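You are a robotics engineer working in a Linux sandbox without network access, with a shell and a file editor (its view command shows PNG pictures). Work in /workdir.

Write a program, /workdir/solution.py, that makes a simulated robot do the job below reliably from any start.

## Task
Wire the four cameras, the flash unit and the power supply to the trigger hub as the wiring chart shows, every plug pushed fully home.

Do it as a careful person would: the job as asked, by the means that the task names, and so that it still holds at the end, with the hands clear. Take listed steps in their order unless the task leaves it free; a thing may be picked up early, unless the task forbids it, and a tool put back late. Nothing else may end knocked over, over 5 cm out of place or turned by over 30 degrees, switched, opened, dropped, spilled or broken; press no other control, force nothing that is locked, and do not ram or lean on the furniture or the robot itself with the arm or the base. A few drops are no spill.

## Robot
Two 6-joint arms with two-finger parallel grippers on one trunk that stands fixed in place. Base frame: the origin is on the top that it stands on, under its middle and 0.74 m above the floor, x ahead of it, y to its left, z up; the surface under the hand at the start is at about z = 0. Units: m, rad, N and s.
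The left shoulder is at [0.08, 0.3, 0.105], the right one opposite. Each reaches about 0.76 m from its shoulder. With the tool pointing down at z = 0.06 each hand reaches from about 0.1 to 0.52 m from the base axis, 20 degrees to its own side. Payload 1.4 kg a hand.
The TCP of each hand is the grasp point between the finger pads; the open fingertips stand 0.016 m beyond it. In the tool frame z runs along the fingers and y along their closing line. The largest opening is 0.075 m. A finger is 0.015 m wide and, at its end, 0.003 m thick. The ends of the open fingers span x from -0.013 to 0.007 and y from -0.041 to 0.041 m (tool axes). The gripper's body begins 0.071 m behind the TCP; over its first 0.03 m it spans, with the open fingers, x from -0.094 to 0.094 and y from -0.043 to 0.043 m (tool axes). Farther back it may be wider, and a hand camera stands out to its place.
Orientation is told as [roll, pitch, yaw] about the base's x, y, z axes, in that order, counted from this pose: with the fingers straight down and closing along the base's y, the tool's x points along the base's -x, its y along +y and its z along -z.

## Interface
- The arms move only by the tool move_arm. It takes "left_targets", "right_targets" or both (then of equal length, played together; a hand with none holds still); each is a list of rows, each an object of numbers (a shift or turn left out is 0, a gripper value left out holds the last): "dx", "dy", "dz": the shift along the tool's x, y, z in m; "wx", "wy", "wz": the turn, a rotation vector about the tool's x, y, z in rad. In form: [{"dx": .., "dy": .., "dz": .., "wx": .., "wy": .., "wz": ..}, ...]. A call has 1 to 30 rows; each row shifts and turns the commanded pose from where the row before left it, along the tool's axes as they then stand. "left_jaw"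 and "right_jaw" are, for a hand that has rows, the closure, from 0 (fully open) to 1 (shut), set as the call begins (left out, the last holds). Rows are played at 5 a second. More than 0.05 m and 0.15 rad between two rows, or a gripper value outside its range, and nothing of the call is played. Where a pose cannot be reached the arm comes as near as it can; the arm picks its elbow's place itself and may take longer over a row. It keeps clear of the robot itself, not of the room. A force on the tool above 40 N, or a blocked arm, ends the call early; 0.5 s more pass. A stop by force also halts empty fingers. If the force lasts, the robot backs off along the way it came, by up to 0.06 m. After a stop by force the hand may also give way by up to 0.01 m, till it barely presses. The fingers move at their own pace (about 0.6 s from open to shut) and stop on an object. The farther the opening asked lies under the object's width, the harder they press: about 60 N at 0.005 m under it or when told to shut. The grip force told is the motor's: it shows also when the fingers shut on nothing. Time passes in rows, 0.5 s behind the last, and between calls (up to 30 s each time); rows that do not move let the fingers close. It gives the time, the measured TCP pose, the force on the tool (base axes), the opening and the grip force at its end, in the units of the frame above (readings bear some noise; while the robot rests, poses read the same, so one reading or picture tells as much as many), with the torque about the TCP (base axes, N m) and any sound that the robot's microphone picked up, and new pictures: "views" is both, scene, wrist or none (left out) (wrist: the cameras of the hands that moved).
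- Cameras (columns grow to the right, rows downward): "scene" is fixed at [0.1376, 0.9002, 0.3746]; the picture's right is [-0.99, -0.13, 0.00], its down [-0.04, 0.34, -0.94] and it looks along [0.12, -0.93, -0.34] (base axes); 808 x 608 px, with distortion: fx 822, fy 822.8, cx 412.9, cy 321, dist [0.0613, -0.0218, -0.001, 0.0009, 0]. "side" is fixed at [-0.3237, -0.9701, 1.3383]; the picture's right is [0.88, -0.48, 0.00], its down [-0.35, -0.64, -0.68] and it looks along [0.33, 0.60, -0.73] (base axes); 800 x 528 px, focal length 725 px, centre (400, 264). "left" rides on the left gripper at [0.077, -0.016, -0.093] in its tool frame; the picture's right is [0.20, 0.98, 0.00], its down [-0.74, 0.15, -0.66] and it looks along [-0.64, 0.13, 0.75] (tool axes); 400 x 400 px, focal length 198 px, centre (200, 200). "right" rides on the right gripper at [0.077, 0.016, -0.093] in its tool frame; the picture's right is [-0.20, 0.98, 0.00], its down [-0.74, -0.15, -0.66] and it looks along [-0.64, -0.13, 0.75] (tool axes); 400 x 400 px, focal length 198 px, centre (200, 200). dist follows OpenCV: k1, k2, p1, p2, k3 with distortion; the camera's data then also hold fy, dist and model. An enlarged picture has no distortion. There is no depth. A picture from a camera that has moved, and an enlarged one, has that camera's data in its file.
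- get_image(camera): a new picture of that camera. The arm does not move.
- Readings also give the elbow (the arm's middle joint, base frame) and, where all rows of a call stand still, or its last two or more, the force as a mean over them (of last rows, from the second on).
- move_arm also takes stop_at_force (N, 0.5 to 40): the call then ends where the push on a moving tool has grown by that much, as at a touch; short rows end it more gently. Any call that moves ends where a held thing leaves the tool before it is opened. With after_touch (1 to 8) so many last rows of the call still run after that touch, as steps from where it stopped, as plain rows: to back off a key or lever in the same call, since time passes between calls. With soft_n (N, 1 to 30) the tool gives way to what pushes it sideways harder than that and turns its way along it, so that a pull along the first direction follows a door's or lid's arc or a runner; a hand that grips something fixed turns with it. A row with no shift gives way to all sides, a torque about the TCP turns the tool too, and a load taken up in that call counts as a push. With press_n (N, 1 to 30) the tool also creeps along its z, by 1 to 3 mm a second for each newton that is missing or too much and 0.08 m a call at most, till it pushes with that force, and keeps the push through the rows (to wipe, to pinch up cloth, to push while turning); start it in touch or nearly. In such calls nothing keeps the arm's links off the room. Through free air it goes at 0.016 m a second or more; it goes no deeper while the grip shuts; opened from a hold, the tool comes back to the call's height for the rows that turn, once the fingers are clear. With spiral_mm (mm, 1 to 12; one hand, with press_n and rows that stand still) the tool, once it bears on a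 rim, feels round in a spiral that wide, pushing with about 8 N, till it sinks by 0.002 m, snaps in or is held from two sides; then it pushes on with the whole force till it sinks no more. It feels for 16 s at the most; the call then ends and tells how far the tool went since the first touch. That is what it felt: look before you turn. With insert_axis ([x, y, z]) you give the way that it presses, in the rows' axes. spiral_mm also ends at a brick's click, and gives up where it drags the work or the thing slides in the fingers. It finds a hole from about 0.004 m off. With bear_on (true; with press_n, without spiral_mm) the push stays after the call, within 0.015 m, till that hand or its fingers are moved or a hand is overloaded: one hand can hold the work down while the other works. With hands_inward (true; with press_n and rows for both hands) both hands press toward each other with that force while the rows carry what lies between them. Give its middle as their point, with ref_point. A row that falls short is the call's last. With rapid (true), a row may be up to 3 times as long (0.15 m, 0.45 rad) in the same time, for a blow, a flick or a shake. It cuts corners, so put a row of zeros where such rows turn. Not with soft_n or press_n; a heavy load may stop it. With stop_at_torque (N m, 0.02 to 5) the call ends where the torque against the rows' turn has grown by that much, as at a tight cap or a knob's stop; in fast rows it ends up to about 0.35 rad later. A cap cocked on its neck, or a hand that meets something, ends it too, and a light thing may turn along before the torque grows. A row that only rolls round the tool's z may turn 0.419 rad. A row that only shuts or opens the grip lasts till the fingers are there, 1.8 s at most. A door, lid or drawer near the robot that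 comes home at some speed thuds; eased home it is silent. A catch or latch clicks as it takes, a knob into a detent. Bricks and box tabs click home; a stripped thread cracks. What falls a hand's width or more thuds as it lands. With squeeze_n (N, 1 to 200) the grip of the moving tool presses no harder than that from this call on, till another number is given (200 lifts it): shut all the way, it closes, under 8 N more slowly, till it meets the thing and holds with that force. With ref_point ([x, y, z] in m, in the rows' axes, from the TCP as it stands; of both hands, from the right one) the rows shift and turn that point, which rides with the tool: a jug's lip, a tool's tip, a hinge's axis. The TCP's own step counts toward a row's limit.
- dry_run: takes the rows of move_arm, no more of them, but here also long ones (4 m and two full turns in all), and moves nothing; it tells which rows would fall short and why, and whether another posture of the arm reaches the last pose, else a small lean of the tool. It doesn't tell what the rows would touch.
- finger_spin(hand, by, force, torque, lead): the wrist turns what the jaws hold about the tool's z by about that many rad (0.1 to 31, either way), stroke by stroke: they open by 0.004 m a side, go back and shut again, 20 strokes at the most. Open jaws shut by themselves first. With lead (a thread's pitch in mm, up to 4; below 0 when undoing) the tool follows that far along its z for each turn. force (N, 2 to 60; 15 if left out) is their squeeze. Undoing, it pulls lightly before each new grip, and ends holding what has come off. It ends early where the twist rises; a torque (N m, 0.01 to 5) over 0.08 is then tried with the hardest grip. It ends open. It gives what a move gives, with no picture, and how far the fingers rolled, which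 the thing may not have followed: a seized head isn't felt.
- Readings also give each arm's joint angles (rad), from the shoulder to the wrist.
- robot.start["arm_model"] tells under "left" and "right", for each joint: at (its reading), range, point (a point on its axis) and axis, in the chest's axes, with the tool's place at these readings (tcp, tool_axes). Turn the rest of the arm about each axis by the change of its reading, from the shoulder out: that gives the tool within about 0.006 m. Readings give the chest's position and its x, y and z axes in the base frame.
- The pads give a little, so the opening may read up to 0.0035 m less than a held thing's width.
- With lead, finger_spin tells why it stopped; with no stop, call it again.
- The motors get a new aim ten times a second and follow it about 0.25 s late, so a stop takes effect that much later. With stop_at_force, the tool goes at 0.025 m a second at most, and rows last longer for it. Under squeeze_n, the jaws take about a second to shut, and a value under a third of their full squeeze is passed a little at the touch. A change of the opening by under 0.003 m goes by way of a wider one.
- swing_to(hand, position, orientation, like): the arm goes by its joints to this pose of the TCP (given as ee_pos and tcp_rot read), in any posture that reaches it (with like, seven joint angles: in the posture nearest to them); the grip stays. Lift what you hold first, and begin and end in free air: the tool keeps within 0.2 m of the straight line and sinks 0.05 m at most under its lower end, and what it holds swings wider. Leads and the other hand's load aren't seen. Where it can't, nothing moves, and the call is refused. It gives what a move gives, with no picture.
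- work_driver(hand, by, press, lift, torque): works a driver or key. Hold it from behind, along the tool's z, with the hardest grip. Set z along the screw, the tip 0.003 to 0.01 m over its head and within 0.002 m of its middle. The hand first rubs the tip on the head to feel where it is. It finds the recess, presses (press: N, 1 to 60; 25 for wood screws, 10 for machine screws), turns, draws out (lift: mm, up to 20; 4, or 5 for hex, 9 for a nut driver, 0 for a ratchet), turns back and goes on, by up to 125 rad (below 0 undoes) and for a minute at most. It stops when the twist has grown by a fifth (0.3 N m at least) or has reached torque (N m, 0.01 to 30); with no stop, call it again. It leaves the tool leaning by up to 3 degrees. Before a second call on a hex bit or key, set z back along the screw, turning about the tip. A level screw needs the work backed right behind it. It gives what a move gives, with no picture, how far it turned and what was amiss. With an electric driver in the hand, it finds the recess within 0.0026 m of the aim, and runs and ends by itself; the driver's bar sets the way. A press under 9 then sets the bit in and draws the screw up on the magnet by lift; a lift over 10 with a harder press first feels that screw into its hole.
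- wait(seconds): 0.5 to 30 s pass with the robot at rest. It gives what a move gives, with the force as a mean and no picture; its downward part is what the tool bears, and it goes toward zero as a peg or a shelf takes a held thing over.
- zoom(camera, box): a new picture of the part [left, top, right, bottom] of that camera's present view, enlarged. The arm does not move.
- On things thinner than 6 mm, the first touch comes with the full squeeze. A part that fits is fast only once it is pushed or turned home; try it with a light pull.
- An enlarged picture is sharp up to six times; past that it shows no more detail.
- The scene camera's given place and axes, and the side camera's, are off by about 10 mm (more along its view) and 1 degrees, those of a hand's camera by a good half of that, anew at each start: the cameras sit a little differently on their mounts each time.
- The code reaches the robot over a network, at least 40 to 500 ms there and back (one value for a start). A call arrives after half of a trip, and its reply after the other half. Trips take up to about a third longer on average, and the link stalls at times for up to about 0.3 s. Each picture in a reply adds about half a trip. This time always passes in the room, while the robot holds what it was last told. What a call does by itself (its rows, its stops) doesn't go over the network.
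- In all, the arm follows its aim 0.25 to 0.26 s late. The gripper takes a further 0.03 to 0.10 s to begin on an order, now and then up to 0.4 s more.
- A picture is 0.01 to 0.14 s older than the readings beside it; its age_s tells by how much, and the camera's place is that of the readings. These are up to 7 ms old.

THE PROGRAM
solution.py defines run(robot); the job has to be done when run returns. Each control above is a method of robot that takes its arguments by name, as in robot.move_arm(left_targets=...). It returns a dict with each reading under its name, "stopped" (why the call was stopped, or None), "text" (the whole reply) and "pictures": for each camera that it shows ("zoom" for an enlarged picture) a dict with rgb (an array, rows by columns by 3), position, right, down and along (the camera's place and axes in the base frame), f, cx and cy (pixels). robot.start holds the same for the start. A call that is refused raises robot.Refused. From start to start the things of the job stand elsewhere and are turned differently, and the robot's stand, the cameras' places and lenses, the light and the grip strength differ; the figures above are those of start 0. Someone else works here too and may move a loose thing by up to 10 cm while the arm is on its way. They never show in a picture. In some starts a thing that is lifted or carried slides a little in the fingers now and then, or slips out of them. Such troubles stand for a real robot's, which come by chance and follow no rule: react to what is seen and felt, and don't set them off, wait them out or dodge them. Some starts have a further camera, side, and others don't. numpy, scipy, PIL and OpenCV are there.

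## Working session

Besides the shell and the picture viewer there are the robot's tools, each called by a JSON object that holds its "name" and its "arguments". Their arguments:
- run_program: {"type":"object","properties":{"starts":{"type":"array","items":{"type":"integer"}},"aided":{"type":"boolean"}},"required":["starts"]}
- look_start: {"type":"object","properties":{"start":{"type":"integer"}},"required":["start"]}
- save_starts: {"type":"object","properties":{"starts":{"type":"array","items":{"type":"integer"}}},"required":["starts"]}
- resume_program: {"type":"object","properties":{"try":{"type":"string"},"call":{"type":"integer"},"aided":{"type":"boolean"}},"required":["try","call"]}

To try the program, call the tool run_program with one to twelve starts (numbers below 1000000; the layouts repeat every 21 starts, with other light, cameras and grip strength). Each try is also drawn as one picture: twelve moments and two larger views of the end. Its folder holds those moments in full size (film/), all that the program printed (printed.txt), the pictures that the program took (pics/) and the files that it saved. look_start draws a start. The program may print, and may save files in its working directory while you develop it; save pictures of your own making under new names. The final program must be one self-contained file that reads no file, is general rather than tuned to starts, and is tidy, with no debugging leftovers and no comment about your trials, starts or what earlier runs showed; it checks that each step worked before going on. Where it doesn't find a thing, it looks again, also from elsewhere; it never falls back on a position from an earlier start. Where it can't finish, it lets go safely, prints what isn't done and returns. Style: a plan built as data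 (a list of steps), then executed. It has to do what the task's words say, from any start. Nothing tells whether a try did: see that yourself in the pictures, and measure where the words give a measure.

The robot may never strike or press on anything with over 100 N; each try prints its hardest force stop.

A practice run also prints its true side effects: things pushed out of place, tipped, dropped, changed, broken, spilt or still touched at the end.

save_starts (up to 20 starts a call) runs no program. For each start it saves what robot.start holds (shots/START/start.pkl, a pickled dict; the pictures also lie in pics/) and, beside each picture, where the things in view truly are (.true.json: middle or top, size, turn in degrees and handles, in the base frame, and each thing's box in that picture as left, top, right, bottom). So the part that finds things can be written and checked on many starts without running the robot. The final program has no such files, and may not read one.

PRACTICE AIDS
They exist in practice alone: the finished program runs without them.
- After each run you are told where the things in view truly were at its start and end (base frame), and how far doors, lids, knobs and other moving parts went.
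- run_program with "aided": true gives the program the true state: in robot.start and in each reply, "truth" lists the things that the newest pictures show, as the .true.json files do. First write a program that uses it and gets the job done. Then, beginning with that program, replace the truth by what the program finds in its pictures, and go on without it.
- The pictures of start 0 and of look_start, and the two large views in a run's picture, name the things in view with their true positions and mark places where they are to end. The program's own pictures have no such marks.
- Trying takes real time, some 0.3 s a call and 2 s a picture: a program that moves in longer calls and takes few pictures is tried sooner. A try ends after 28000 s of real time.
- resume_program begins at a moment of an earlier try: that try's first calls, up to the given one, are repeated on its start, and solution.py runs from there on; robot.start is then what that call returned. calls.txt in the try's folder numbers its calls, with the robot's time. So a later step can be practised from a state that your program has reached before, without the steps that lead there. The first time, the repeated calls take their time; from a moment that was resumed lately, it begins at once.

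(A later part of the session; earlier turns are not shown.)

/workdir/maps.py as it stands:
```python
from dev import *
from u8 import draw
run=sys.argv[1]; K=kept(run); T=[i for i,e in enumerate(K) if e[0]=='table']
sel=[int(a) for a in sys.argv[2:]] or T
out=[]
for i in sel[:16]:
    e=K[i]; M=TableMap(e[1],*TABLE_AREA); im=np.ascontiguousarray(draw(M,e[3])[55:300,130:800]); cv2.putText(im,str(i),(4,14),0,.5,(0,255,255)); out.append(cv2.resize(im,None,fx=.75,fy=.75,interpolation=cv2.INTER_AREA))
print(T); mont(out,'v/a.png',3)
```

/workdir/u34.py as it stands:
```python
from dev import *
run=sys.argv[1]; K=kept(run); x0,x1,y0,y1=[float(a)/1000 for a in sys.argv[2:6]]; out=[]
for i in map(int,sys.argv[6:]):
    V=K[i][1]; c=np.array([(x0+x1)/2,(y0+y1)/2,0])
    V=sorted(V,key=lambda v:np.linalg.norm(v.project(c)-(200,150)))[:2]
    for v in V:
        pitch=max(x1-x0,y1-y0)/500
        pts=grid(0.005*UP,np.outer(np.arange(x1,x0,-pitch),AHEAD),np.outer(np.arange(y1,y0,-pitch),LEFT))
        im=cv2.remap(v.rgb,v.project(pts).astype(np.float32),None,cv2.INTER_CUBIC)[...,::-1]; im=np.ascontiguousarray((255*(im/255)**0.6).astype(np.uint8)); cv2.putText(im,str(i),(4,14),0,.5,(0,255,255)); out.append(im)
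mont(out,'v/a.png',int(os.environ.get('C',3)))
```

View /workdir/v/a.png

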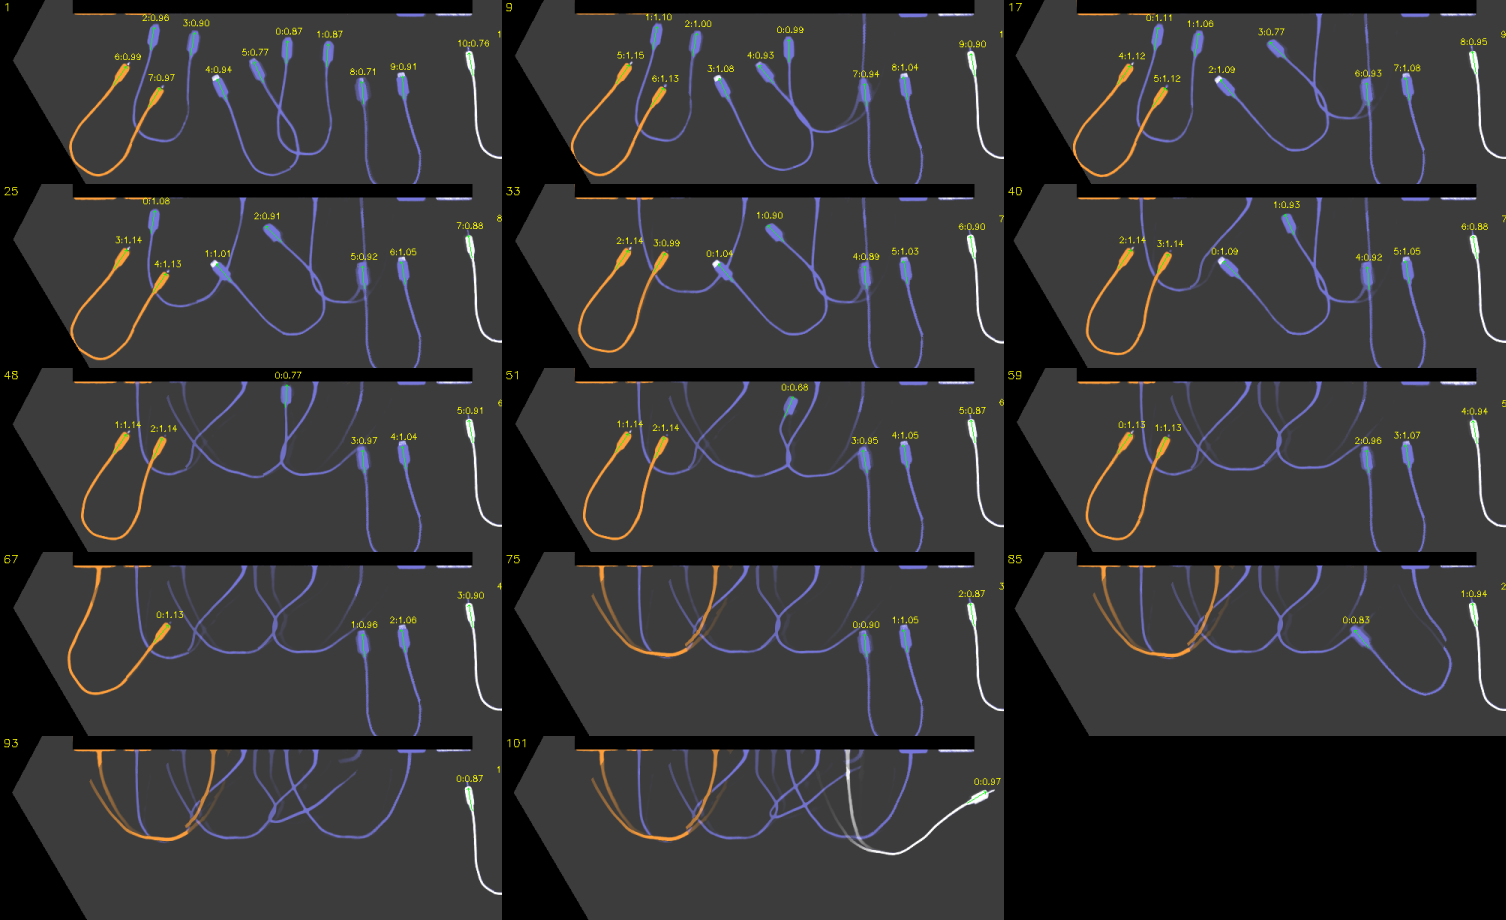

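```bash
cd /workdir && rm -f v/a.png; python maps.py 030_start27 1 9 17 25 33 41; cat u8.py | head -30; cat u30.py; sed -n 1,60p src/d_row.py
```

```text
[1, 9, 17, 25, 33, 41, 43, 44, 45, 46, 47, 48, 51, 52, 53, 59, 64, 67]
from dev import *
out=[]
def draw(M,P):
    im=np.full(M.seen.shape+(3,),60,np.float32)*M.seen[...,None]
    for k,c in((DATA,(160,60,60)),(POWER,(0,100,195)),(SYNC,(195,195,195))): im+=M.colour[k][...,None]*c
    im=np.ascontiguousarray(im.clip(0,255).astype(np.uint8)[::-1,::-1]); H,W=im.shape[:2]
    px=lambda p:(int(W-1-(p[1]-M.low[1])/M.pitch),int(H-1-(p[0]-M.low[0])/M.pitch))
    for i,p in enumerate(P):
        cv2.arrowedLine(im,px(p.tail),px(p.pose[:3,3]),(0,255,0),1); cv2.putText(im,f'{i}:{p.score:.2f}',px(p.pose[:3,3]+[0.012,0.02,0]),0,.36,(0,255,255))
    return im
if __name__=='__main__':
  for run in RUNS:
    ch,S,views=pickle.load(open(f'v/{run}_n.pkl','rb')); t=time.time()
    M=TableMap([vs[0] for h in ch for vs in S[h][6:]],(-0.33,-0.56),(0.07,0.56)); t1=time.time()
    P=[p for k in KINDS for p in M.plugs(k)]; t2=time.time(); D=[p for p in P if p.kind is DATA]
    C=np.array([M.follow(p,D) for p in D]); print(run,t1-t,t2-t1,time.time()-t2)
    for i,c in enumerate(C): o=np.argsort(c)[:2]; print('  ',i,o,c[o],end='')
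    print()
    import __main__
    R=[]
    for L in np.arange(0.29,0.39,0.01):
        M.follow.__globals__['CABLE_LENGTH']=L; R.append([M.follow(p,D).min() for p in D[:8]] if run==RUNS[1] else [0])
    M.follow.__globals__['CABLE_LENGTH']=0.35; print('   L',0.29+0.01*np.argmin(R,0))
    out.append(draw(M,P))
  mont(out,'v/a.png',2)
from dev import *
import io,contextlib
class R:
    def dry_run(s,**k): return dict(text='')
def job_of(run,s,idx=1):
    r=R(); r.start=pickle.load(open(f'shots/{s%21}/start.pkl','rb')); J=Job(r); K=kept(run); V=K[idx][1]
    for h,v in zip(J.hands,(V[0],V[-1])):
        h.chain=v.chain; h.angles=h.aim=h.chain.true_angles(station(h,PARKED),h.chain.home)
    wires=[Wire('the power',SUPPLY,HUB_POWER),Wire('the flash',FLASH,HUB_FLASH)]+[Wire('the '+n,CAMERAS[c],HUB_PORTS[p]) for n,c,p in(('red',0,0),('green',1,1),('blue',3,2),('yellow',2,3))]
    J.table=TableMap(V,*TABLE_AREA); L=best_order(wires,find_leads(J.table)); J.wires=list(L)
    J.loose={so:p for w,l in L.items() for so,p in zip(w.sockets,l)}
    return J,K
P=lambda pose:f'{(apply(pose,-BODY/2*AHEAD)*1000).round()[:2]} {round(np.degrees(heading(pose)))}'
if __name__=='__main__':
  for run in sys.argv[1:]:
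    s=int(run.split('start')[1]); print('==',run); t=time.time(); J,K=job_of(run,s)
    for w in J.wires:
        for so,p in J.loose.items():
            if so not in w.sockets and w.blocks(p):
                t=time.time(); g=next(J.better_spots(so),None); part=next(J.loose[o] for x in J.wires if so in x.sockets for o in x.sockets if o is not so)
                print('   ',w.name,'blocks',so.name,P(p.pose),'->',g is not None and P(g),'partner',P(part.pose),round(time.time()-t,1))
                if g is not None: p.pose=g
        for k in(0,1):
            so=J.next_sockets(w)[0]; p=J.loose[so]; way=J.way(p,frame(so.place),PLUGGING_GRASPS)
            tool=p.pose@PLUGGING_GRASPS[0].tool(p.kind); a=side_step(tool,p.kind.width,J.cables(J.filled),J.filled,frame(so.place))
            if way is None or a is not None and abs(a).max()>0.004: print('      ',w.name,k,P(p.pose),'->',round(so.y*1000),'NOWAY' if way is None else '', a if a is None else (a*1000).round())
            J.filled[so]=1; del J.loose[so]
# ---------------------------------------------------------------- the row of devices

@dataclass(frozen=True)
class Kind:
    """The measures of a kind of plug and its socket."""
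    name: str
    width: float
    height: float
    rounding: float
    tip: float
    hole: tuple


BODY, RELIEF = 28 * MM, 9 * MM
DATA = Kind("data", 17 * MM, 11 * MM, 2.5 * MM, 9 * MM, (13.0 * MM, 5.5 * MM))
POWER = Kind("power", 12 * MM, 12 * MM, 3 * MM, 9 * MM, (6.3 * MM,))
SYNC = Kind("sync", 12 * MM, 12 * MM, 3 * MM, 14 * MM, (4.3 * MM,))
KINDS = (DATA, POWER, SYNC)


@dataclass(frozen=True)
class Socket:
    name: str
    kind: Kind
    y: float

    @property
    def place(self):
        return self.y * LEFT + SOCKET_HEIGHT * UP


SOCKET_HEIGHT = 0.050
SUPPLY, FLASH = Socket("the supply's OUT", POWER, 0.3), Socket("the flash's SYNC", SYNC, -0.3)
HUB_POWER, HUB_FLASH = Socket("POWER", POWER, 0.1), Socket("FLASH", SYNC, -0.1)
HUB_PORTS = [Socket(f"CAM {i + 1}", DATA, 0.06 - 0.04 * i) for i in range(4)]
CAMERAS = [Socket(f"camera {i + 1} from the left", DATA, y)
           for i, y in enumerate((0.228, 0.165, -0.165, -0.228))]
SOCKETS = [SUPPLY, FLASH, HUB_POWER, HUB_FLASH, *HUB_PORTS, *CAMERAS]
HUES = {"red": (0, 14), "yellow": (48, 10), "green": (125, 35), "blue": (220, 30)}  # middle, width
CHART_DEPTH = 0.13


def outline_kernels(kind, pitch):
    """The direction in which it gets brighter round a socket's hole, across and down."""
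    steps = np.arange(-int(0.009 / pitch), int(0.009 / pitch) + 1) * pitch
    across, down = np.meshgrid(steps, steps)
    if kind is DATA:
        outside = np.maximum(abs(across) - kind.hole[0] / 2, abs(down) - kind.hole[1] / 2)
    else:
        outside = np.hypot(across, down) - kind.hole[0] / 2
    down, across = np.gradient(np.tanh(outside / (0.35 * MM)))
    across *= 2 if kind is DATA else 1
    total = np.hypot(across, down).sum()
    return (across / total).astype(np.float32), (down / total).astype(np.float32)


def socket_likeness(view, points, kind, pitch):
    """How like a socket each of a grid of points looks, and how much of its outline shows."""
    colours, seen = view.unwarp(points)
    seen = ndimage.binary_erosion(seen, iterations=3, border_value=1)
```

View /workdir/v/a.png

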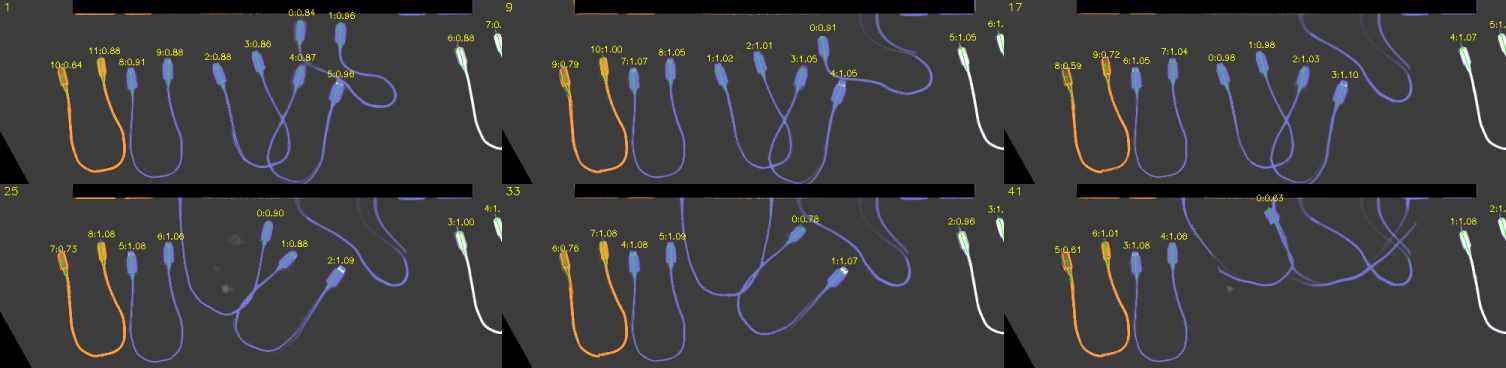

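```bash
cd /workdir && rm -f v/a.png; C=2 python u34.py 030_start27 -200 20 -140 180 33 41; grep -n -A24 "PLACE data \[-133.8 -102.5" runs/030_start27/dbg.txt | cut -c1-200
```

```text
81:PLACE data [-133.8 -102.5    5.5] -45 -> camera 4 from the left right -0.5 27
82-   hover [1.3 3.  0.8] [-1.2 -1.  -0. ] z 6.3 [0.57, 0.33, 0.57, 0.18]
83-   parted [2.1 2.1 0. ] [-0.7 -0.2 -0.3] [-2.3 -4.4 -1.5]
84-   down [ 0.7 -0.9  0.3] z 6.6 0.81 [-1.2 -1.3 -0.1] [ 0.3  0.7 -0.5]
85-   closed 15.9 [0.8 0.7 0.5]
86-   held [-0.7 -0.2  1.1] [-0.2 -1.2  0. ] [0.85, 0.79, 0.93, 0.84, 0.78]
87-   held [-0.4 -0.1  0.2] [-0.1 -0.4 -0. ] [0.75, 0.7, 0.78, 0.68, 0.67]
88-   held [-0.3 -0.   0.1] [-0.1  0.  -0. ] [0.81, 0.77, 0.85, 0.67, 0.75]
89-   socket [0.  0.8 0.3] 0.71 1.0
90-  try 0 0 0 depth 0.0
91-   line up [-1.1  0.3 -0.2]
92-   touch [ 2.9 -0.1  1.2] [-0.3  0.2 -0.1] False
93-     F 5 [   3.3 -227.8   51.6] [-3.2  1.2  0.1] False
94-     F 13 [   5.4 -227.2   51.7] [ 2.6  1.4 -0.2] False
95-     F 18 [   9.9 -227.2   51.9] [ 0.5  0.2 -2.4] True
96-  HOME camera 4 from the left after 1
97-   seat [   0.2 -227.1   50.9] [-0.3 -0.3  0.1] [-0.4 -0.4 -0.5] 0.0 0.86
98-   match data [-31.3  10.    5.5] True 6.3
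99-   match power [-118.8  348.7    6. ] True 3.3
100-      [41 table t=962]
101-leads [(-20, -31, 10, 25, 0.63), (-100, -71, -311, 20, 1.08), (-300, -50, -376, 15, 1.12), (228, -111, 237, 5, 1.08), (60, -96, 176, 0, 1.06), (300, -119, 349, 15, 0.61), (100, -91, 287, 10, 1.01)
102-RELAY data [-31.3  10.    5.5] 25 -> [-120.   -27.5    5.5] 46 left -0.5 0.063 0 CAM 3
103-   hover [0.18, 0.15, 0.01, 0.07]
104-      [42 lost t=971]
105-TROUBLE the plug is no longer where it was seen
```

View /workdir/v/a.png

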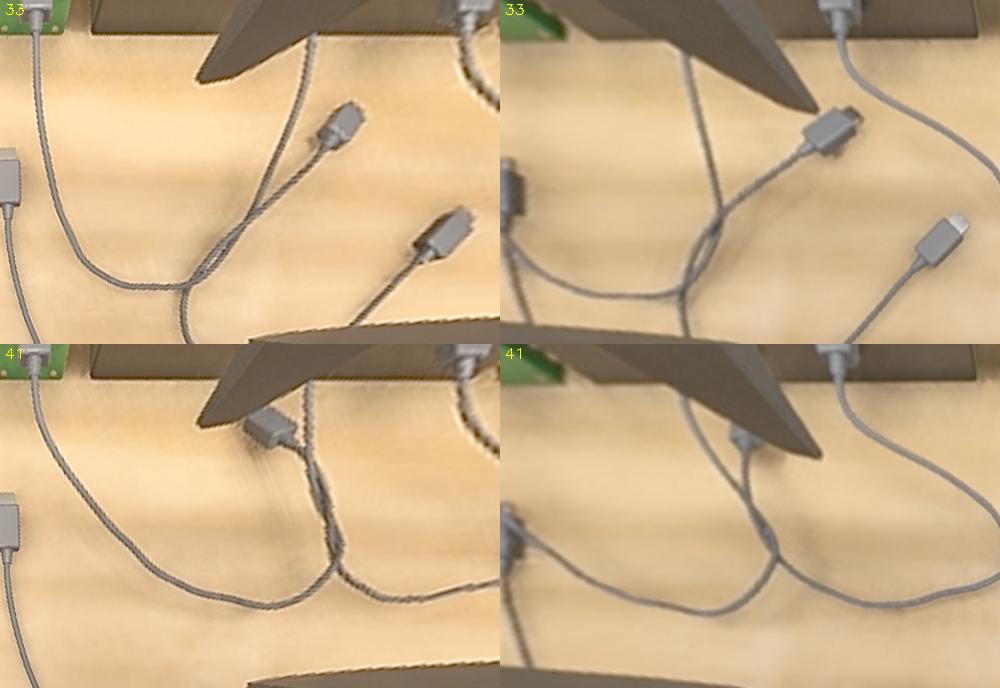

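```bash
cd /workdir && rm -f v/a.png; C=4 python u34.py 030_start27 -200 20 -120 140 48 53 59 64 67; sed -n 105,200p runs/030_start27/dbg.txt | grep -v "^leads" | cut -c1-160
```

```text
TROUBLE the plug is no longer where it was seen
   match data [-32.5   7.5   5.5] True 5.1
      [43 table t=1006]
TROUBLE no hand can take the plug as it lies
   match data [-30.    8.7   5.5] True 6.2
      [44 table t=1057]
TROUBLE no hand can take the plug as it lies
   match data [-28.8  11.2   5.5] True 5.0
      [45 table t=1105]
TROUBLE no hand can take the plug as it lies
   match data [-32.5  11.2   5.5] True 7.3
   match power [-101.3  285.     6. ] True 4.9
      [46 table t=1148]
TROUBLE no hand can take the plug as it lies
      [47 table t=1192]
TROUBLE no hand can take the plug as it lies
   match data [-31.3   8.7   5.5] True 6.9
   match power [-118.8  347.5    6. ] True 5.3
      [48 table t=1236]
RELAY data [-31.3   8.7   5.5] 55 -> [-120.     8.7    5.5] 46 left 0 0.076 0.4 CAM 3
   hover [-4.5 -0.6  0. ] [  4.6   1.9 -57.3] z 5.5 [0.41, 0.28, 0.03, 0.03]
TROUBLE the plug lies otherwise than it seemed
RELAY data [-39.2  16.7   6.4] -2 -> [-120.   -20.8    5.5] 46 left -0.5 0.063 0 CAM 3
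   hover [-19.3  -6.4  -0.7] [   8.5   -3.2 -169.5] z 5.8 [0.23, 0.16, 0.04, 0.22, 0.18, 0.12]
TROUBLE the plug lies otherwise than it seemed
TROUBLE no hand can take the plug as it lies
   match data [-32.5  10.    5.5] True 3.9
      [51 table t=1316]
TROUBLE no hand can take the plug as it lies
   match data [-28.8  10.    5.5] True 6.4
      [52 table t=1368]
TROUBLE no hand can take the plug as it lies
   match data [-32.5  12.5   5.5] True 7.3
      [53 table t=1419]
RELAY data [-32.5  12.5   5.5] 55 -> [-120.    -0.     5.5] 46 left 0 0.076 0.4 CAM 3
   hover [-7.2 -5.5  1.4] [  1.5  -1.5 -60.8] z 6.9 [0.38, 0.3, 0.06, 0.04]
TROUBLE the plug lies otherwise than it seemed
RELAY data [-38.   16.3   6.8] -6 -> [-120.   -21.2    5.5] 46 left -0.5 0.063 0 CAM 3
   hover [ 4.1 -1.5  2.6] [-1.1  2.7  6.6] z 9.5 [0.22, 0.2, 0.21, 0.11]
   parted [ 0.1 -9.  -0. ] [ 0.5 -1.   0.9] [ 0.6 -0.6 -0.1]
   down [ 3.1 -4.2  4.2] z 9.5 0.08 [ 0.  -2.4 -0.1] [-2.4  3.1 -2.4]
   down [ 3.1 -1.9  3.6] z 9.5 0.28 [ 0.6 -1.   0. ] [-4.6  4.5 -3.9]
   down [ 2.6 -1.5  2.9] z 9.5 0.28 [ 0.2 -0.1  0.6] [-5.   5.  -4.7]
   closed 0.0 [ 0.4 -0.1  0.5]
TROUBLE the fingers did not get hold of the plug alone
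      [59 table t=1552]
RELAY data [-36.3  21.2   5.5] 20 -> [-120.   -28.8    5.5] 46 left -0.5 0.063 0 CAM 3
   hover [-0.7  5.7 -1.7] [ 0.2 12.   1.2] z 3.8 [0.43, 0.2, 0.07, 0.09, 0.48, 0.22]
   parted [  5.4 -14.   -0. ] [ 0.  -0.4  0.3] [-2.2  0.8  0.4]
   down [ 4.8 -9.8  5.2] z 4.8 0.69 [ 1.5 -0.4  0.6] [-4.2  3.1 -2.9]
   down [ 5.4 -7.8  5. ] z 5.2 0.6 [ 1.3 -1.1  0.5] [-5.  5. -5.]
   down [ 4.8 -9.1  5.9] z 4.8 0.51 [-0.4  0.4 -0.2] [-5.  5. -5.]
   closed 0.1 [ 0.9 -1.1  1.7]
TROUBLE the fingers did not get hold of the plug alone
      [64 table t=1662]
RELAY data [-43.8  18.7   5.5] 25 -> [-107.5  -31.3    5.5] 46 left -0.5 0.063 0 CAM 3
   hover [-0.5  5.1 -0.5] [-2.2  7.7 -6.8] z 5.0 [0.43, 0.26, 0.58, 0.24]
   parted [  3.7 -11.4  -0. ] [-0.  -0.7 -1. ] [ 1.2 -2.9 -0.2]
   down [ 0.2  3.3 -0.2] z 5.4 0.55 [-1.8  2.8  0.1] [ 0.3 -0.1 -0.2]
   closed 2.7 [ 0.2  0.3 -0.7]
      [67 table t=1754]
RELAY data [-62.5 -16.3   5.5] 35 -> [-107.5  -16.3    5.5] 46 left -0.5 0.026 0.0 CAM 3
   hover [-1.7  4.6 -0.4] [ 0.4  1.4 -4.8] z 5.1 [0.62, 0.34, 0.07, 0.05, 0.62, 0.25]
   parted [-0.  0.  0.] [-0.9 -1.   0.2] [ 1.5 -2.5  0.2]
   down [-1.6  0.   8. ] z 5.2 0.36 [-0.1 -2.2  4.4] [ 1.5  2.1 -5. ]
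   down [-3.3 -3.1 -0.2] z 6.4 0.54 [-2.1  2.3  2.1] [ 0.4  5.  -5. ]
   down [-0.8  1.8  0.8] z 7.7 0.79 [-0.9  0.6  1.4] [ 0.6  3.9 -5. ]
   closed 15.7 [-1.6  1.5  2.3]
NOT DONE 5
END 1844 cpu 163
```

View /workdir/v/a.png

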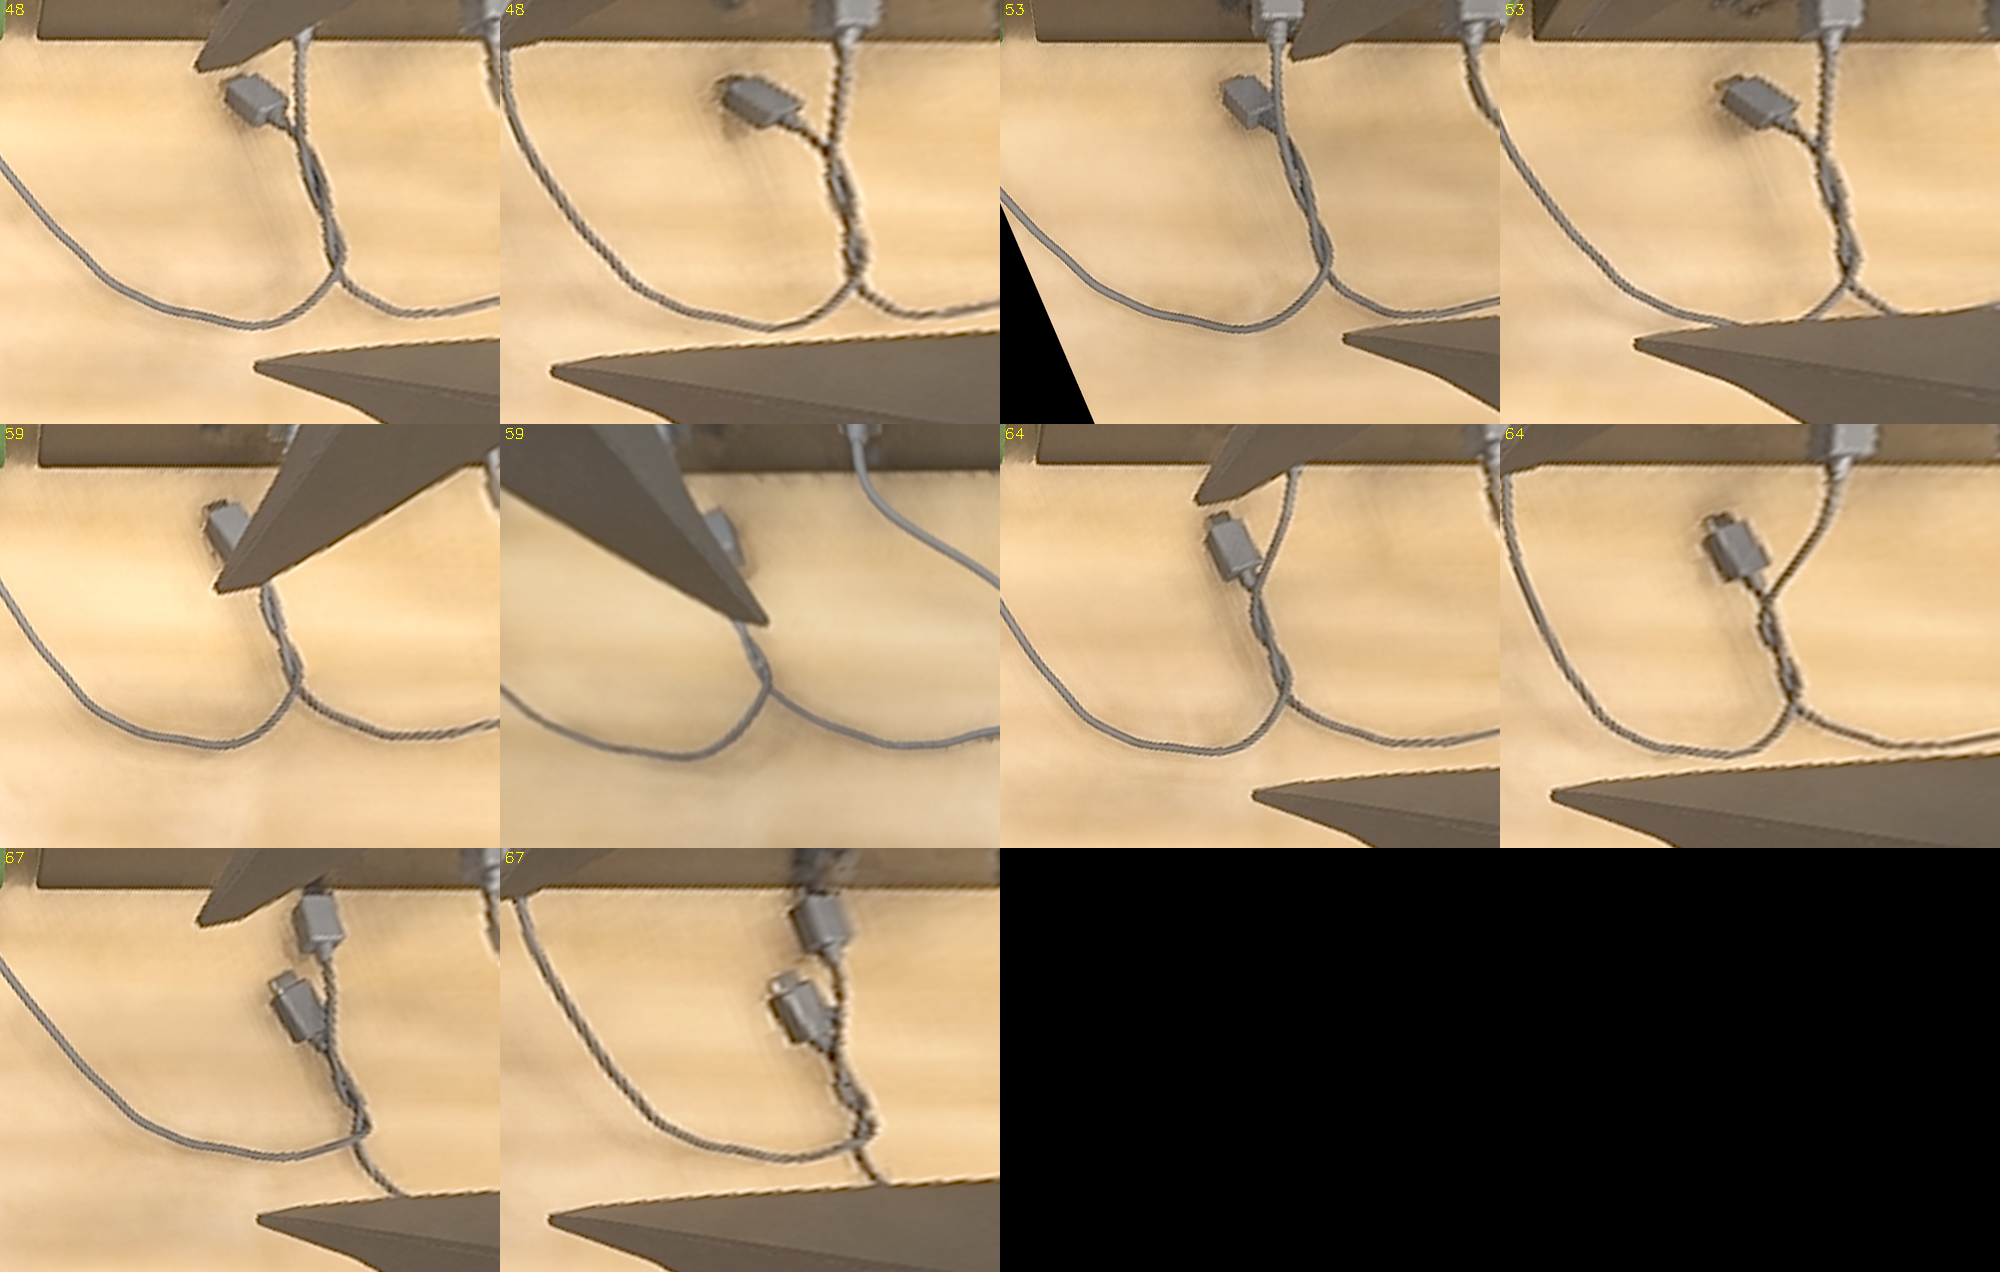

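```bash
cd /workdir && grep -n -A42 "PLACE sync \[ -51.3 -323.8" runs/030_start29/dbg.txt | grep -v "leads" | cut -c1-200; for s in 32 28 24; do echo "== $s"; grep -n -B12 -A6 "TROUBLE" runs/030_start$s/dbg.txt | grep -v "leads" | cut -c1-180; done
```

```text
239:PLACE sync [ -51.3 -323.8    6. ] -50 -> the flash's SYNC right -0.6 96
240-   hover [ 1.3 -0.4  0.9] [-1.2  0.5 -3.1] z 6.9 [0.86, 0.87]
241-   down [-0.4 -3.5 -0.5] z 6.3 0.41 [-1.8 -0.3 -0.8] [-0.3 -0.5  0.2]
242-   closed 10.6 [0.  0.3 0.4]
243-   held [-0.8 -0.2 -0.5] [0.  0.8 0.1] [0.69, 0.5, 0.71, 0.3, 0.55]
244-   held [-0.4 -0.1  0. ] [0.  0.2 0. ] [0.68, 0.52, 0.68, 0.34, 0.4]
245-   held [-0.1 -0.1 -0. ] [0.  0.5 0. ] [0.76, 0.69, 0.74, 0.34, 0.44]
246-   socket [ 0.   0.7 -0.5] 0.79 1.0
247-  try 0 0 0 depth -2.8
248-   line up [-0.6 -0.1 -0.6]
249-   touch [ 5.3 -0.5  0. ] [-1.2 -0.3 -1.7] False
250-     F 5 [   2.9 -299.1   50.3] [-0.9 -1.  -1.8] False
251-     F 13 [   7.6 -298.6   50.3] [ 2.4  0.5 -4.1] False
252-     F 18 [   8.2 -299.5   50.3] [ 4.5  1.7 -4.3] False
253-     F 22 [   9.1 -298.1   50.5] [ 1.2 -1.  -6.2] False
254-     F 26 [  10.  -298.9   50.8] [ 5.2  0.2 -4.7] False
255-TROUBLE the right arm stopped: stopped in row 12 (right hand): the arm was blocked; the commanded pose is now the measured one
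256-      [102 table t=2278]
258-RELAY sync [ -38.8 -315.     6. ] -45 -> [ -70. -340.    6.] -46 right -0.5 0.063 0 the flash's SYNC
259-      lag 6.3 False [1.  0.6 0.2]
260-   hover [1.8 0.4 0.9] [-1.7  0.7 -1.5] z 6.9 [0.81, 0.1, 0.81]
261-   down [ 0.6 -0.4  1.4] z 6.7 0.79 [-2.1 -1.2 -0.2] [-0.6 -0.5 -0.8]
262-   closed 0.5 [-1.3 -1.   0.2]
263-TROUBLE the fingers did not get hold of the plug alone
264-      [105 table t=2340]
266-RELAY sync [ -38.8 -317.5    6. ] -50 -> [ -82.5 -317.5    6. ] -46 right -0.5 0.063 0 the flash's SYNC
267-   hover [1.1 1.9 0.7] [-1.1  0.   1.3] z 6.7 [0.79, 0.1, 0.79]
268-   down [0.6 0.4 1. ] z 6.4 0.77 [0.  1.  0.4] [-0.6 -0.3 -0.6]
269-   closed 0.7 [1.1 1.9 0.3]
270-TROUBLE the fingers did not get hold of the plug alone
271-      [108 table t=2406]
273-RELAY sync [ -38.8 -317.5    6. ] -50 -> [ -82.5 -317.5    6. ] -46 right -0.5 0.063 0 the flash's SYNC
274-   hover [1.1 0.1 0.7] [-1.3  0.4 -1.2] z 6.7 [0.81, 0.1, 0.82]
275-   down [0.4 0.1 0.6] z 6.4 0.78 [-0.5  0.8 -0.7] [-0.6 -0.6 -0.2]
276-   closed 1.5 [-0.6 -0.1  0. ]
277-      [111 table t=2474]
279-PLACE sync [ -80.  -318.8    6. ] -50 -> the flash's SYNC right -0.5 95
280-   hover [ 1.2 -2.2  1.2] [-0.9  0.1 -4.1] z 7.2 [0.88, 0.89]
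281-   down [0.2 0.8 0.3] z 7.1 0.79 [-0.1  0.8 -0.5] [-0.9 -0.9 -0.1]
== 32
204-     F 18 [  10.1 -228.5   52.3] [-1.   1.  -0.3] True
205-  HOME camera 4 from the left after 1
206-   seat [   0.1 -227.8   51.6] [-0.8  0.3  0.1] [-0.2 -0.4  0.5] 0.0 0.85
207-      [78 table t=1665]
209-PLACE data [ -72.5 -162.5    5.5] 15 -> CAM 3 right -0.5 3
210-   hover [ 2.4 -1.   1.2] [-2.5 -1.3 -2.9] z 6.7 [0.42, 0.27, 0.06, 0.23, 0.43, 0.27]
211-   parted [  3.8 -17.6  -0. ] [ 0.8 -2.2  0. ] [-1.6 -1.8 -1.6]
212-   down [ 3.5 -4.2  2.4] z 7.2 0.8 [-0.9 -0.6  0.5] [-3.3  2.4 -2.4]
213-   down [-0.4  0.7 -0. ] z 7.2 0.73 [ 1.7 -0.3 -0.2] [-2.5  1.7 -2.2]
214-   closed 16.0 [0.2 0.3 1.5]
215-   held [-0.1 -0.1  0.7] [-0.  -0.   0.1] [0.82, 0.75, 0.81, 0.66, 0.75]
216:TROUBLE the right arm stopped: stopped in row 7 (right hand): the held thing left the tool; the commanded pose is now the measured one
217-      [83 table t=1754]
219-RELAY data [ -53.8 -198.8    5.5] 5 -> [ -82.5 -186.3    5.5] 11 right -0.5 0.05 0 CAM 3
220-   hover [1.3 1.  1.1] [-0.8 -0.6 -2.2] z 6.6 [0.5, 0.2, 0.5, 0.23]
221-   parted [-0.  0.  0.] [-1.  -0.2 -0.1] [-0.8  0.6 -0.4]
222-   down [0.8 0.2 0.7] z 7.0 0.73 [-0.5  0.1 -0.4] [-0.4 -0.3 -0.8]
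== 28
92-   touch [1.2 0.3 1. ] [-0.9  0.2  0.8] False
93-     F 5 [   1.6 -226.6   51.4] [-0.9  1.   0. ] False
94-     F 13 [   3.9 -226.4   51.2] [-5.8 -1.2 -1.3] False
95-     F 18 [   8.8 -225.8   51.3] [ 1.  -0.1  0.3] True
96-  HOME camera 4 from the left after 1
97-   seat [  -1.5 -225.5   50.5] [ 0.6 -1.9  0.7] [-0.1  0.9 -0.8] 0.0 0.84
98-   match data [-25.   68.7   5.5] False 8
99-      [41 table t=932]
101-PLACE data [-25.   68.7   5.5] -15 -> CAM 3 right -0.5 129
102-   hover [0.0, 0.0]
103-      [42 lost t=940]
104:TROUBLE the plug is no longer where it was seen
105-   match data [ -98.8 -123.8    5.5] True 3.7
106-      [43 table t=980]
108-PLACE data [ -98.8 -123.8    5.5] 20 -> CAM 3 right -0.5 7
109-   hover [ 2.7 -1.6  1. ] [-1.  -1.  -4.5] z 6.5 [0.47, 0.29, 0.46, 0.29]
110-   parted [-4.8 17.3  0. ] [-0.4 -0.1 -0.2] [-0.1 -0.6  0.6]
--
160-     F 18 [ 10.5 228.4  50.5] [-2.4  1.9 -2.8] True
161-  HOME camera 1 from the left after 1
162-   seat [  0.7 227.7  49.6] [-0.1  1.7  0.2] [ 0.2  0.1 -0.3] 0.0 0.92
163-      [67 table t=1411]
165-PLACE data [-122.5   86.2    5.5] 15 -> camera 2 from the left left -0.5 5
166-   hover [3.7 0.7 1.8] [ 4.  -2.4 -2.2] z 7.3 [0.36, 0.34, 0.08, 0.03, 0.38, 0.34]
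167-   parted [-0.  0.  0.] [0.4 0.3 0.1] [-1.8  3.8  0.4]
168-   down [2.4 1.3 1.1] z 5.6 0.69 [-1.4  3.7 -0.1] [-0.1  0.5  0.6]
169-   down [1.4 0.  1.3] z 5.7 0.7 [-0.5  4.4 -0.2] [-0.5  0.5 -0.5]
170-   closed 15.6 [ 0.9 -1.3 -0.4]
171-   held [-0.6  0.1  1.2] [ 0.1 -0.6 -0. ] [0.76, 0.66, 0.77, 0.71, 0.42]
172:TROUBLE the fingers do not hold the plug by its sides
173-      [72 table t=1514]
175-PLACE data [-70.  136.2   5.5] 5 -> camera 2 from the left left -0.5 72
176-   hover [0.1 2.5 0. ] [ 3.2 -2.2 -1.7] z 5.5 [0.47, 0.33, 0.48, 0.34]
177-   down [0.3 0.2 0.1] z 5.2 0.81 [ 0.4 -0.9  0.7] [-0.3  0.4 -0.1]
178-   closed 15.6 [ 1.3 -0.9 -0.6]
== 24
147-   touch [3.4 1.4 0.3] [-3.  -0.2 -1.9] False
148-     F 5 [  3.9 102.3  50.3] [-5.3  1.2 -3.4] False
149-     F 13 [  6.3 101.6  50.1] [ 0.3  0.2 -0.1] False
150-     F 18 [ 10.7 101.7  50.8] [ 3.1 -2.6 -2.2] True
151-  HOME POWER after 1
152-   seat [  1.1 101.7  49.5] [-1.   0.2  0. ] [-0.4 -0.2 -0.7] 0.0 0.97
153-   match power [ 10. 415.   6.] False 8
154-      [63 table t=1455]
156-PLACE power [ 10. 415.   6.] 0 -> the supply's OUT left -0.5 187
157-   hover [0.0]
158-      [64 lost t=1463]
159:TROUBLE the plug is no longer where it was seen
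160-      [65 table t=1499]
162-PLACE power [-70. 260.   6.] 35 -> the supply's OUT left -0.5 34
163-   hover [0.5 4.4 0. ] [1.  0.7 1.9] z 6.0 [0.69, 0.04, 0.69]
164-   parted [-0.  0.  0.] [1.4 0.3 0.9] [ 0.1 -0.3 -0.1]
165-   down [-0.4  0.8 -0.1] z 6.3 0.82 [-0.4 -0.3  0.1] [ 0.2 -0.3 -0. ]
```

```bash
cd /workdir && python - <<'E'
import re,glob,collections
S=collections.defaultdict(list)
for f in sorted(glob.glob('runs/0[23][09]_start*/dbg.txt')):
    kind=None;Fs=[]
    for l in open(f):
        if l.startswith('PLACE'): kind=l.split()[1]; hand=l.split()[-3]; Fs=[]
        m=re.match(r'\s+F (\d+) \[\s*(\S+)',l)
        if m: Fs.append((int(m[1]),float(m[2])))
        if l.startswith('  try'): Fs=[]
        if 'HOME' in l:
            S[kind].append(Fs[-1][0])
            if Fs[-1][0]>=26: print(f[5:16],kind,hand,l.strip(),Fs)
for k,v in S.items(): print(k,sorted(collections.Counter(v).items()))
E
grep -h "closed" runs/0{29,30}_start*/dbg.txt | awk '{print int($2*2)/2}' | sort -n | uniq -c | tr '\n' ';'; echo; grep -h "blocked" runs/030_start29/calls.txt | head -3; grep -h "  parted" runs/030_start*/dbg.txt | wc -l
```

```text
029_start0/ sync SYNC HOME the flash's SYNC after 2 [(5, 4.7), (13, 8.6), (18, 10.1), (22, 10.4), (26, 14.0)]
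029_start12 sync SYNC HOME the flash's SYNC after 6 [(5, 5.6), (13, 9.5), (18, 10.2), (22, 11.5), (26, 15.5)]
029_start13 sync SYNC HOME the flash's SYNC after 2 [(5, 6.2), (13, 10.3), (18, 10.9), (22, 11.4), (26, 15.0)]
029_start16 sync SYNC HOME the flash's SYNC after 1 [(5, 3.5), (13, 6.3), (18, 6.9), (22, 8.2), (26, 12.1)]
029_start2/ sync SYNC HOME the flash's SYNC after 1 [(5, 3.5), (13, 7.1), (18, 7.7), (22, 10.6), (26, 12.7)]
029_start5/ sync SYNC HOME the flash's SYNC after 1 [(5, 4.5), (13, 8.7), (18, 9.6), (22, 10.4), (26, 14.1)]
029_start7/ sync SYNC HOME the flash's SYNC after 1 [(5, 4.8), (13, 8.5), (18, 9.1), (22, 10.3), (26, 14.8)]
030_start25 data left HOME CAM 2 after 1 [(5, 6.2), (13, 7.6), (18, 8.0), (22, 9.4), (26, 13.4)]
030_start29 sync right HOME FLASH after 2 [(5, 1.9), (13, 5.8), (18, 6.6), (22, 7.6), (26, 10.9)]
030_start29 sync right HOME the flash's SYNC after 1 [(5, 3.1), (13, 8.0), (18, 9.2), (22, 10.2), (26, 14.0)]
030_start37 sync right HOME the flash's SYNC after 1 [(5, 4.3), (13, 8.6), (18, 9.6), (22, 10.5), (26, 14.1)]
data [(18, 166), (22, 3), (26, 1)]
power [(18, 33), (22, 5)]
sync [(18, 13), (22, 12), (26, 10)]
      3 0;      2 0.5;     15 1.5;      7 2;      8 2.5;      1 3;      1 10;     61 10.5;     45 11;      4 15;    175 15.5;     49 16;      1 17;      1 17.5;
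40
```

```bash
cd /workdir && head -5 runs/030_start29/calls.txt; grep -n -i "block\|stop" runs/030_start29/calls.txt | head; grep -l "was blocked" runs/*/dbg.txt | head -20; grep -h -B3 "was blocked" runs/02*/dbg.txt | cut -c1-160 | head -40; grep -h -E "F (30|34) " runs/02*/dbg.txt runs/030*/dbg.txt | head
```

```text
1 1.3 s move_arm
2 5.4 s move_arm
3 5.6 s get_image
4 6.0 s zoom
5 10.6 s move_arm
runs/021_start0/dbg.txt
runs/022_start0/dbg.txt
runs/025_start0/dbg.txt
runs/025_start1/dbg.txt
runs/027_start0/dbg.txt
runs/027_start1/dbg.txt
runs/027_start2/dbg.txt
runs/030_start29/dbg.txt
   F 18 [ 6.53 -3.49  8.54] [-27.    0.9  -3.3]
   F 20 [ 7.26 -3.47  8.98] [-27.6   1.4  -3.2]
   F 22 [-12.1   -3.54   3.21] [-0.8  0.3  0.7]
     TEXT ['stops so far: 1', 'stopped in row 3 (right hand): the arm was blocked (hand on something outside); the commanded pose is now the measured one']
   F 24 [-15.83  -3.46   3.82] [-1.4  0.7 -0.5]
     TEXT ['stops so far: 2', 'stopped in row 15 (right hand): the arm was blocked; the commanded pose is now the measured one']
   F 26 [-13.21  -2.86   5.31] [-3.2  0.7 -0.8]
     TEXT ['stops so far: 3', 'stopped in row 14 (right hand): the arm was blocked; the commanded pose is now the measured one']
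--
    ~~~~~~~~~^^^^^^^^^^^^^^^^^^^^^^^^^^^^^^^^^^^^^^^^^^^^^^^^^^^^^^^^^^^^^^^^
  File "solution.py", line 287, in play
    raise Trouble(f"the {self.name} arm stopped: {reply['stopped'] or 'out of reach'}")
<run_path>.Trouble: the right arm stopped: stopped in row 4 (right hand): the arm was blocked; the commanded pose is now the measured one
--
     F 14 [ 9.5 -3.8  4.7] [-10.9   0.2  -0.1] False
     F 16 [10.1 -4.3  5. ] [-14.9  -2.3  -0.7] False
     F 18 [10.7 -4.7  5.3] [-15.9  -2.   -1.2] False
      the right arm stopped: stopped in row 3 (right hand): the arm was blocked; the commanded pose is now the measured one
--
     F 14 [ 9.4 -4.2  5.1] [-13.1  -1.3  -1.2] False
     F 16 [ 9.9 -4.4  5.4] [-12.3   1.4   1.3] False
     F 18 [10.6 -4.9  5.7] [-17.9  -2.6  -0.9] False
      the right arm stopped: stopped in row 3 (right hand): the arm was blocked; the commanded pose is now the measured one
--
     F 14 [ 9.6 -3.5  5.1] [-12.1  -1.5  -0.2] False
     F 16 [10.1 -3.9  5.5] [-13.5  -0.7  -1.8] False
     F 18 [10.6 -4.3  5.7] [-16.2  -1.5  -1.1] False
      the right arm stopped: stopped in row 3 (right hand): the arm was blocked; the commanded pose is now the measured one
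--
     F 14 [ 9.9 -2.9  4.7] [-9.4  3.   1.8] False
     F 16 [10.3 -3.2  4.8] [-12.    1.6   1. ] False
     F 18 [10.9 -3.7  5.4] [-17.5  -2.1  -1.6] False
      the right arm stopped: stopped in row 3 (right hand): the arm was blocked; the commanded pose is now the measured one
--
     F 9 [ 8.4 -0.7  4.1] [-9.7  0.4 -1. ] False
     F 12 [ 9.4 -1.1  4.7] [-7.8  3.   0.1] False
     F 14 [ 9.9 -1.6  4.8] [-11.2   2.    1.2] False
      the right arm stopped: stopped in row 3 (right hand): the arm was blocked; the commanded pose is now the measured one
--
     F 6 [ 5.7 -2.1  1. ] [-4.4  0.4 -3.2] False
```

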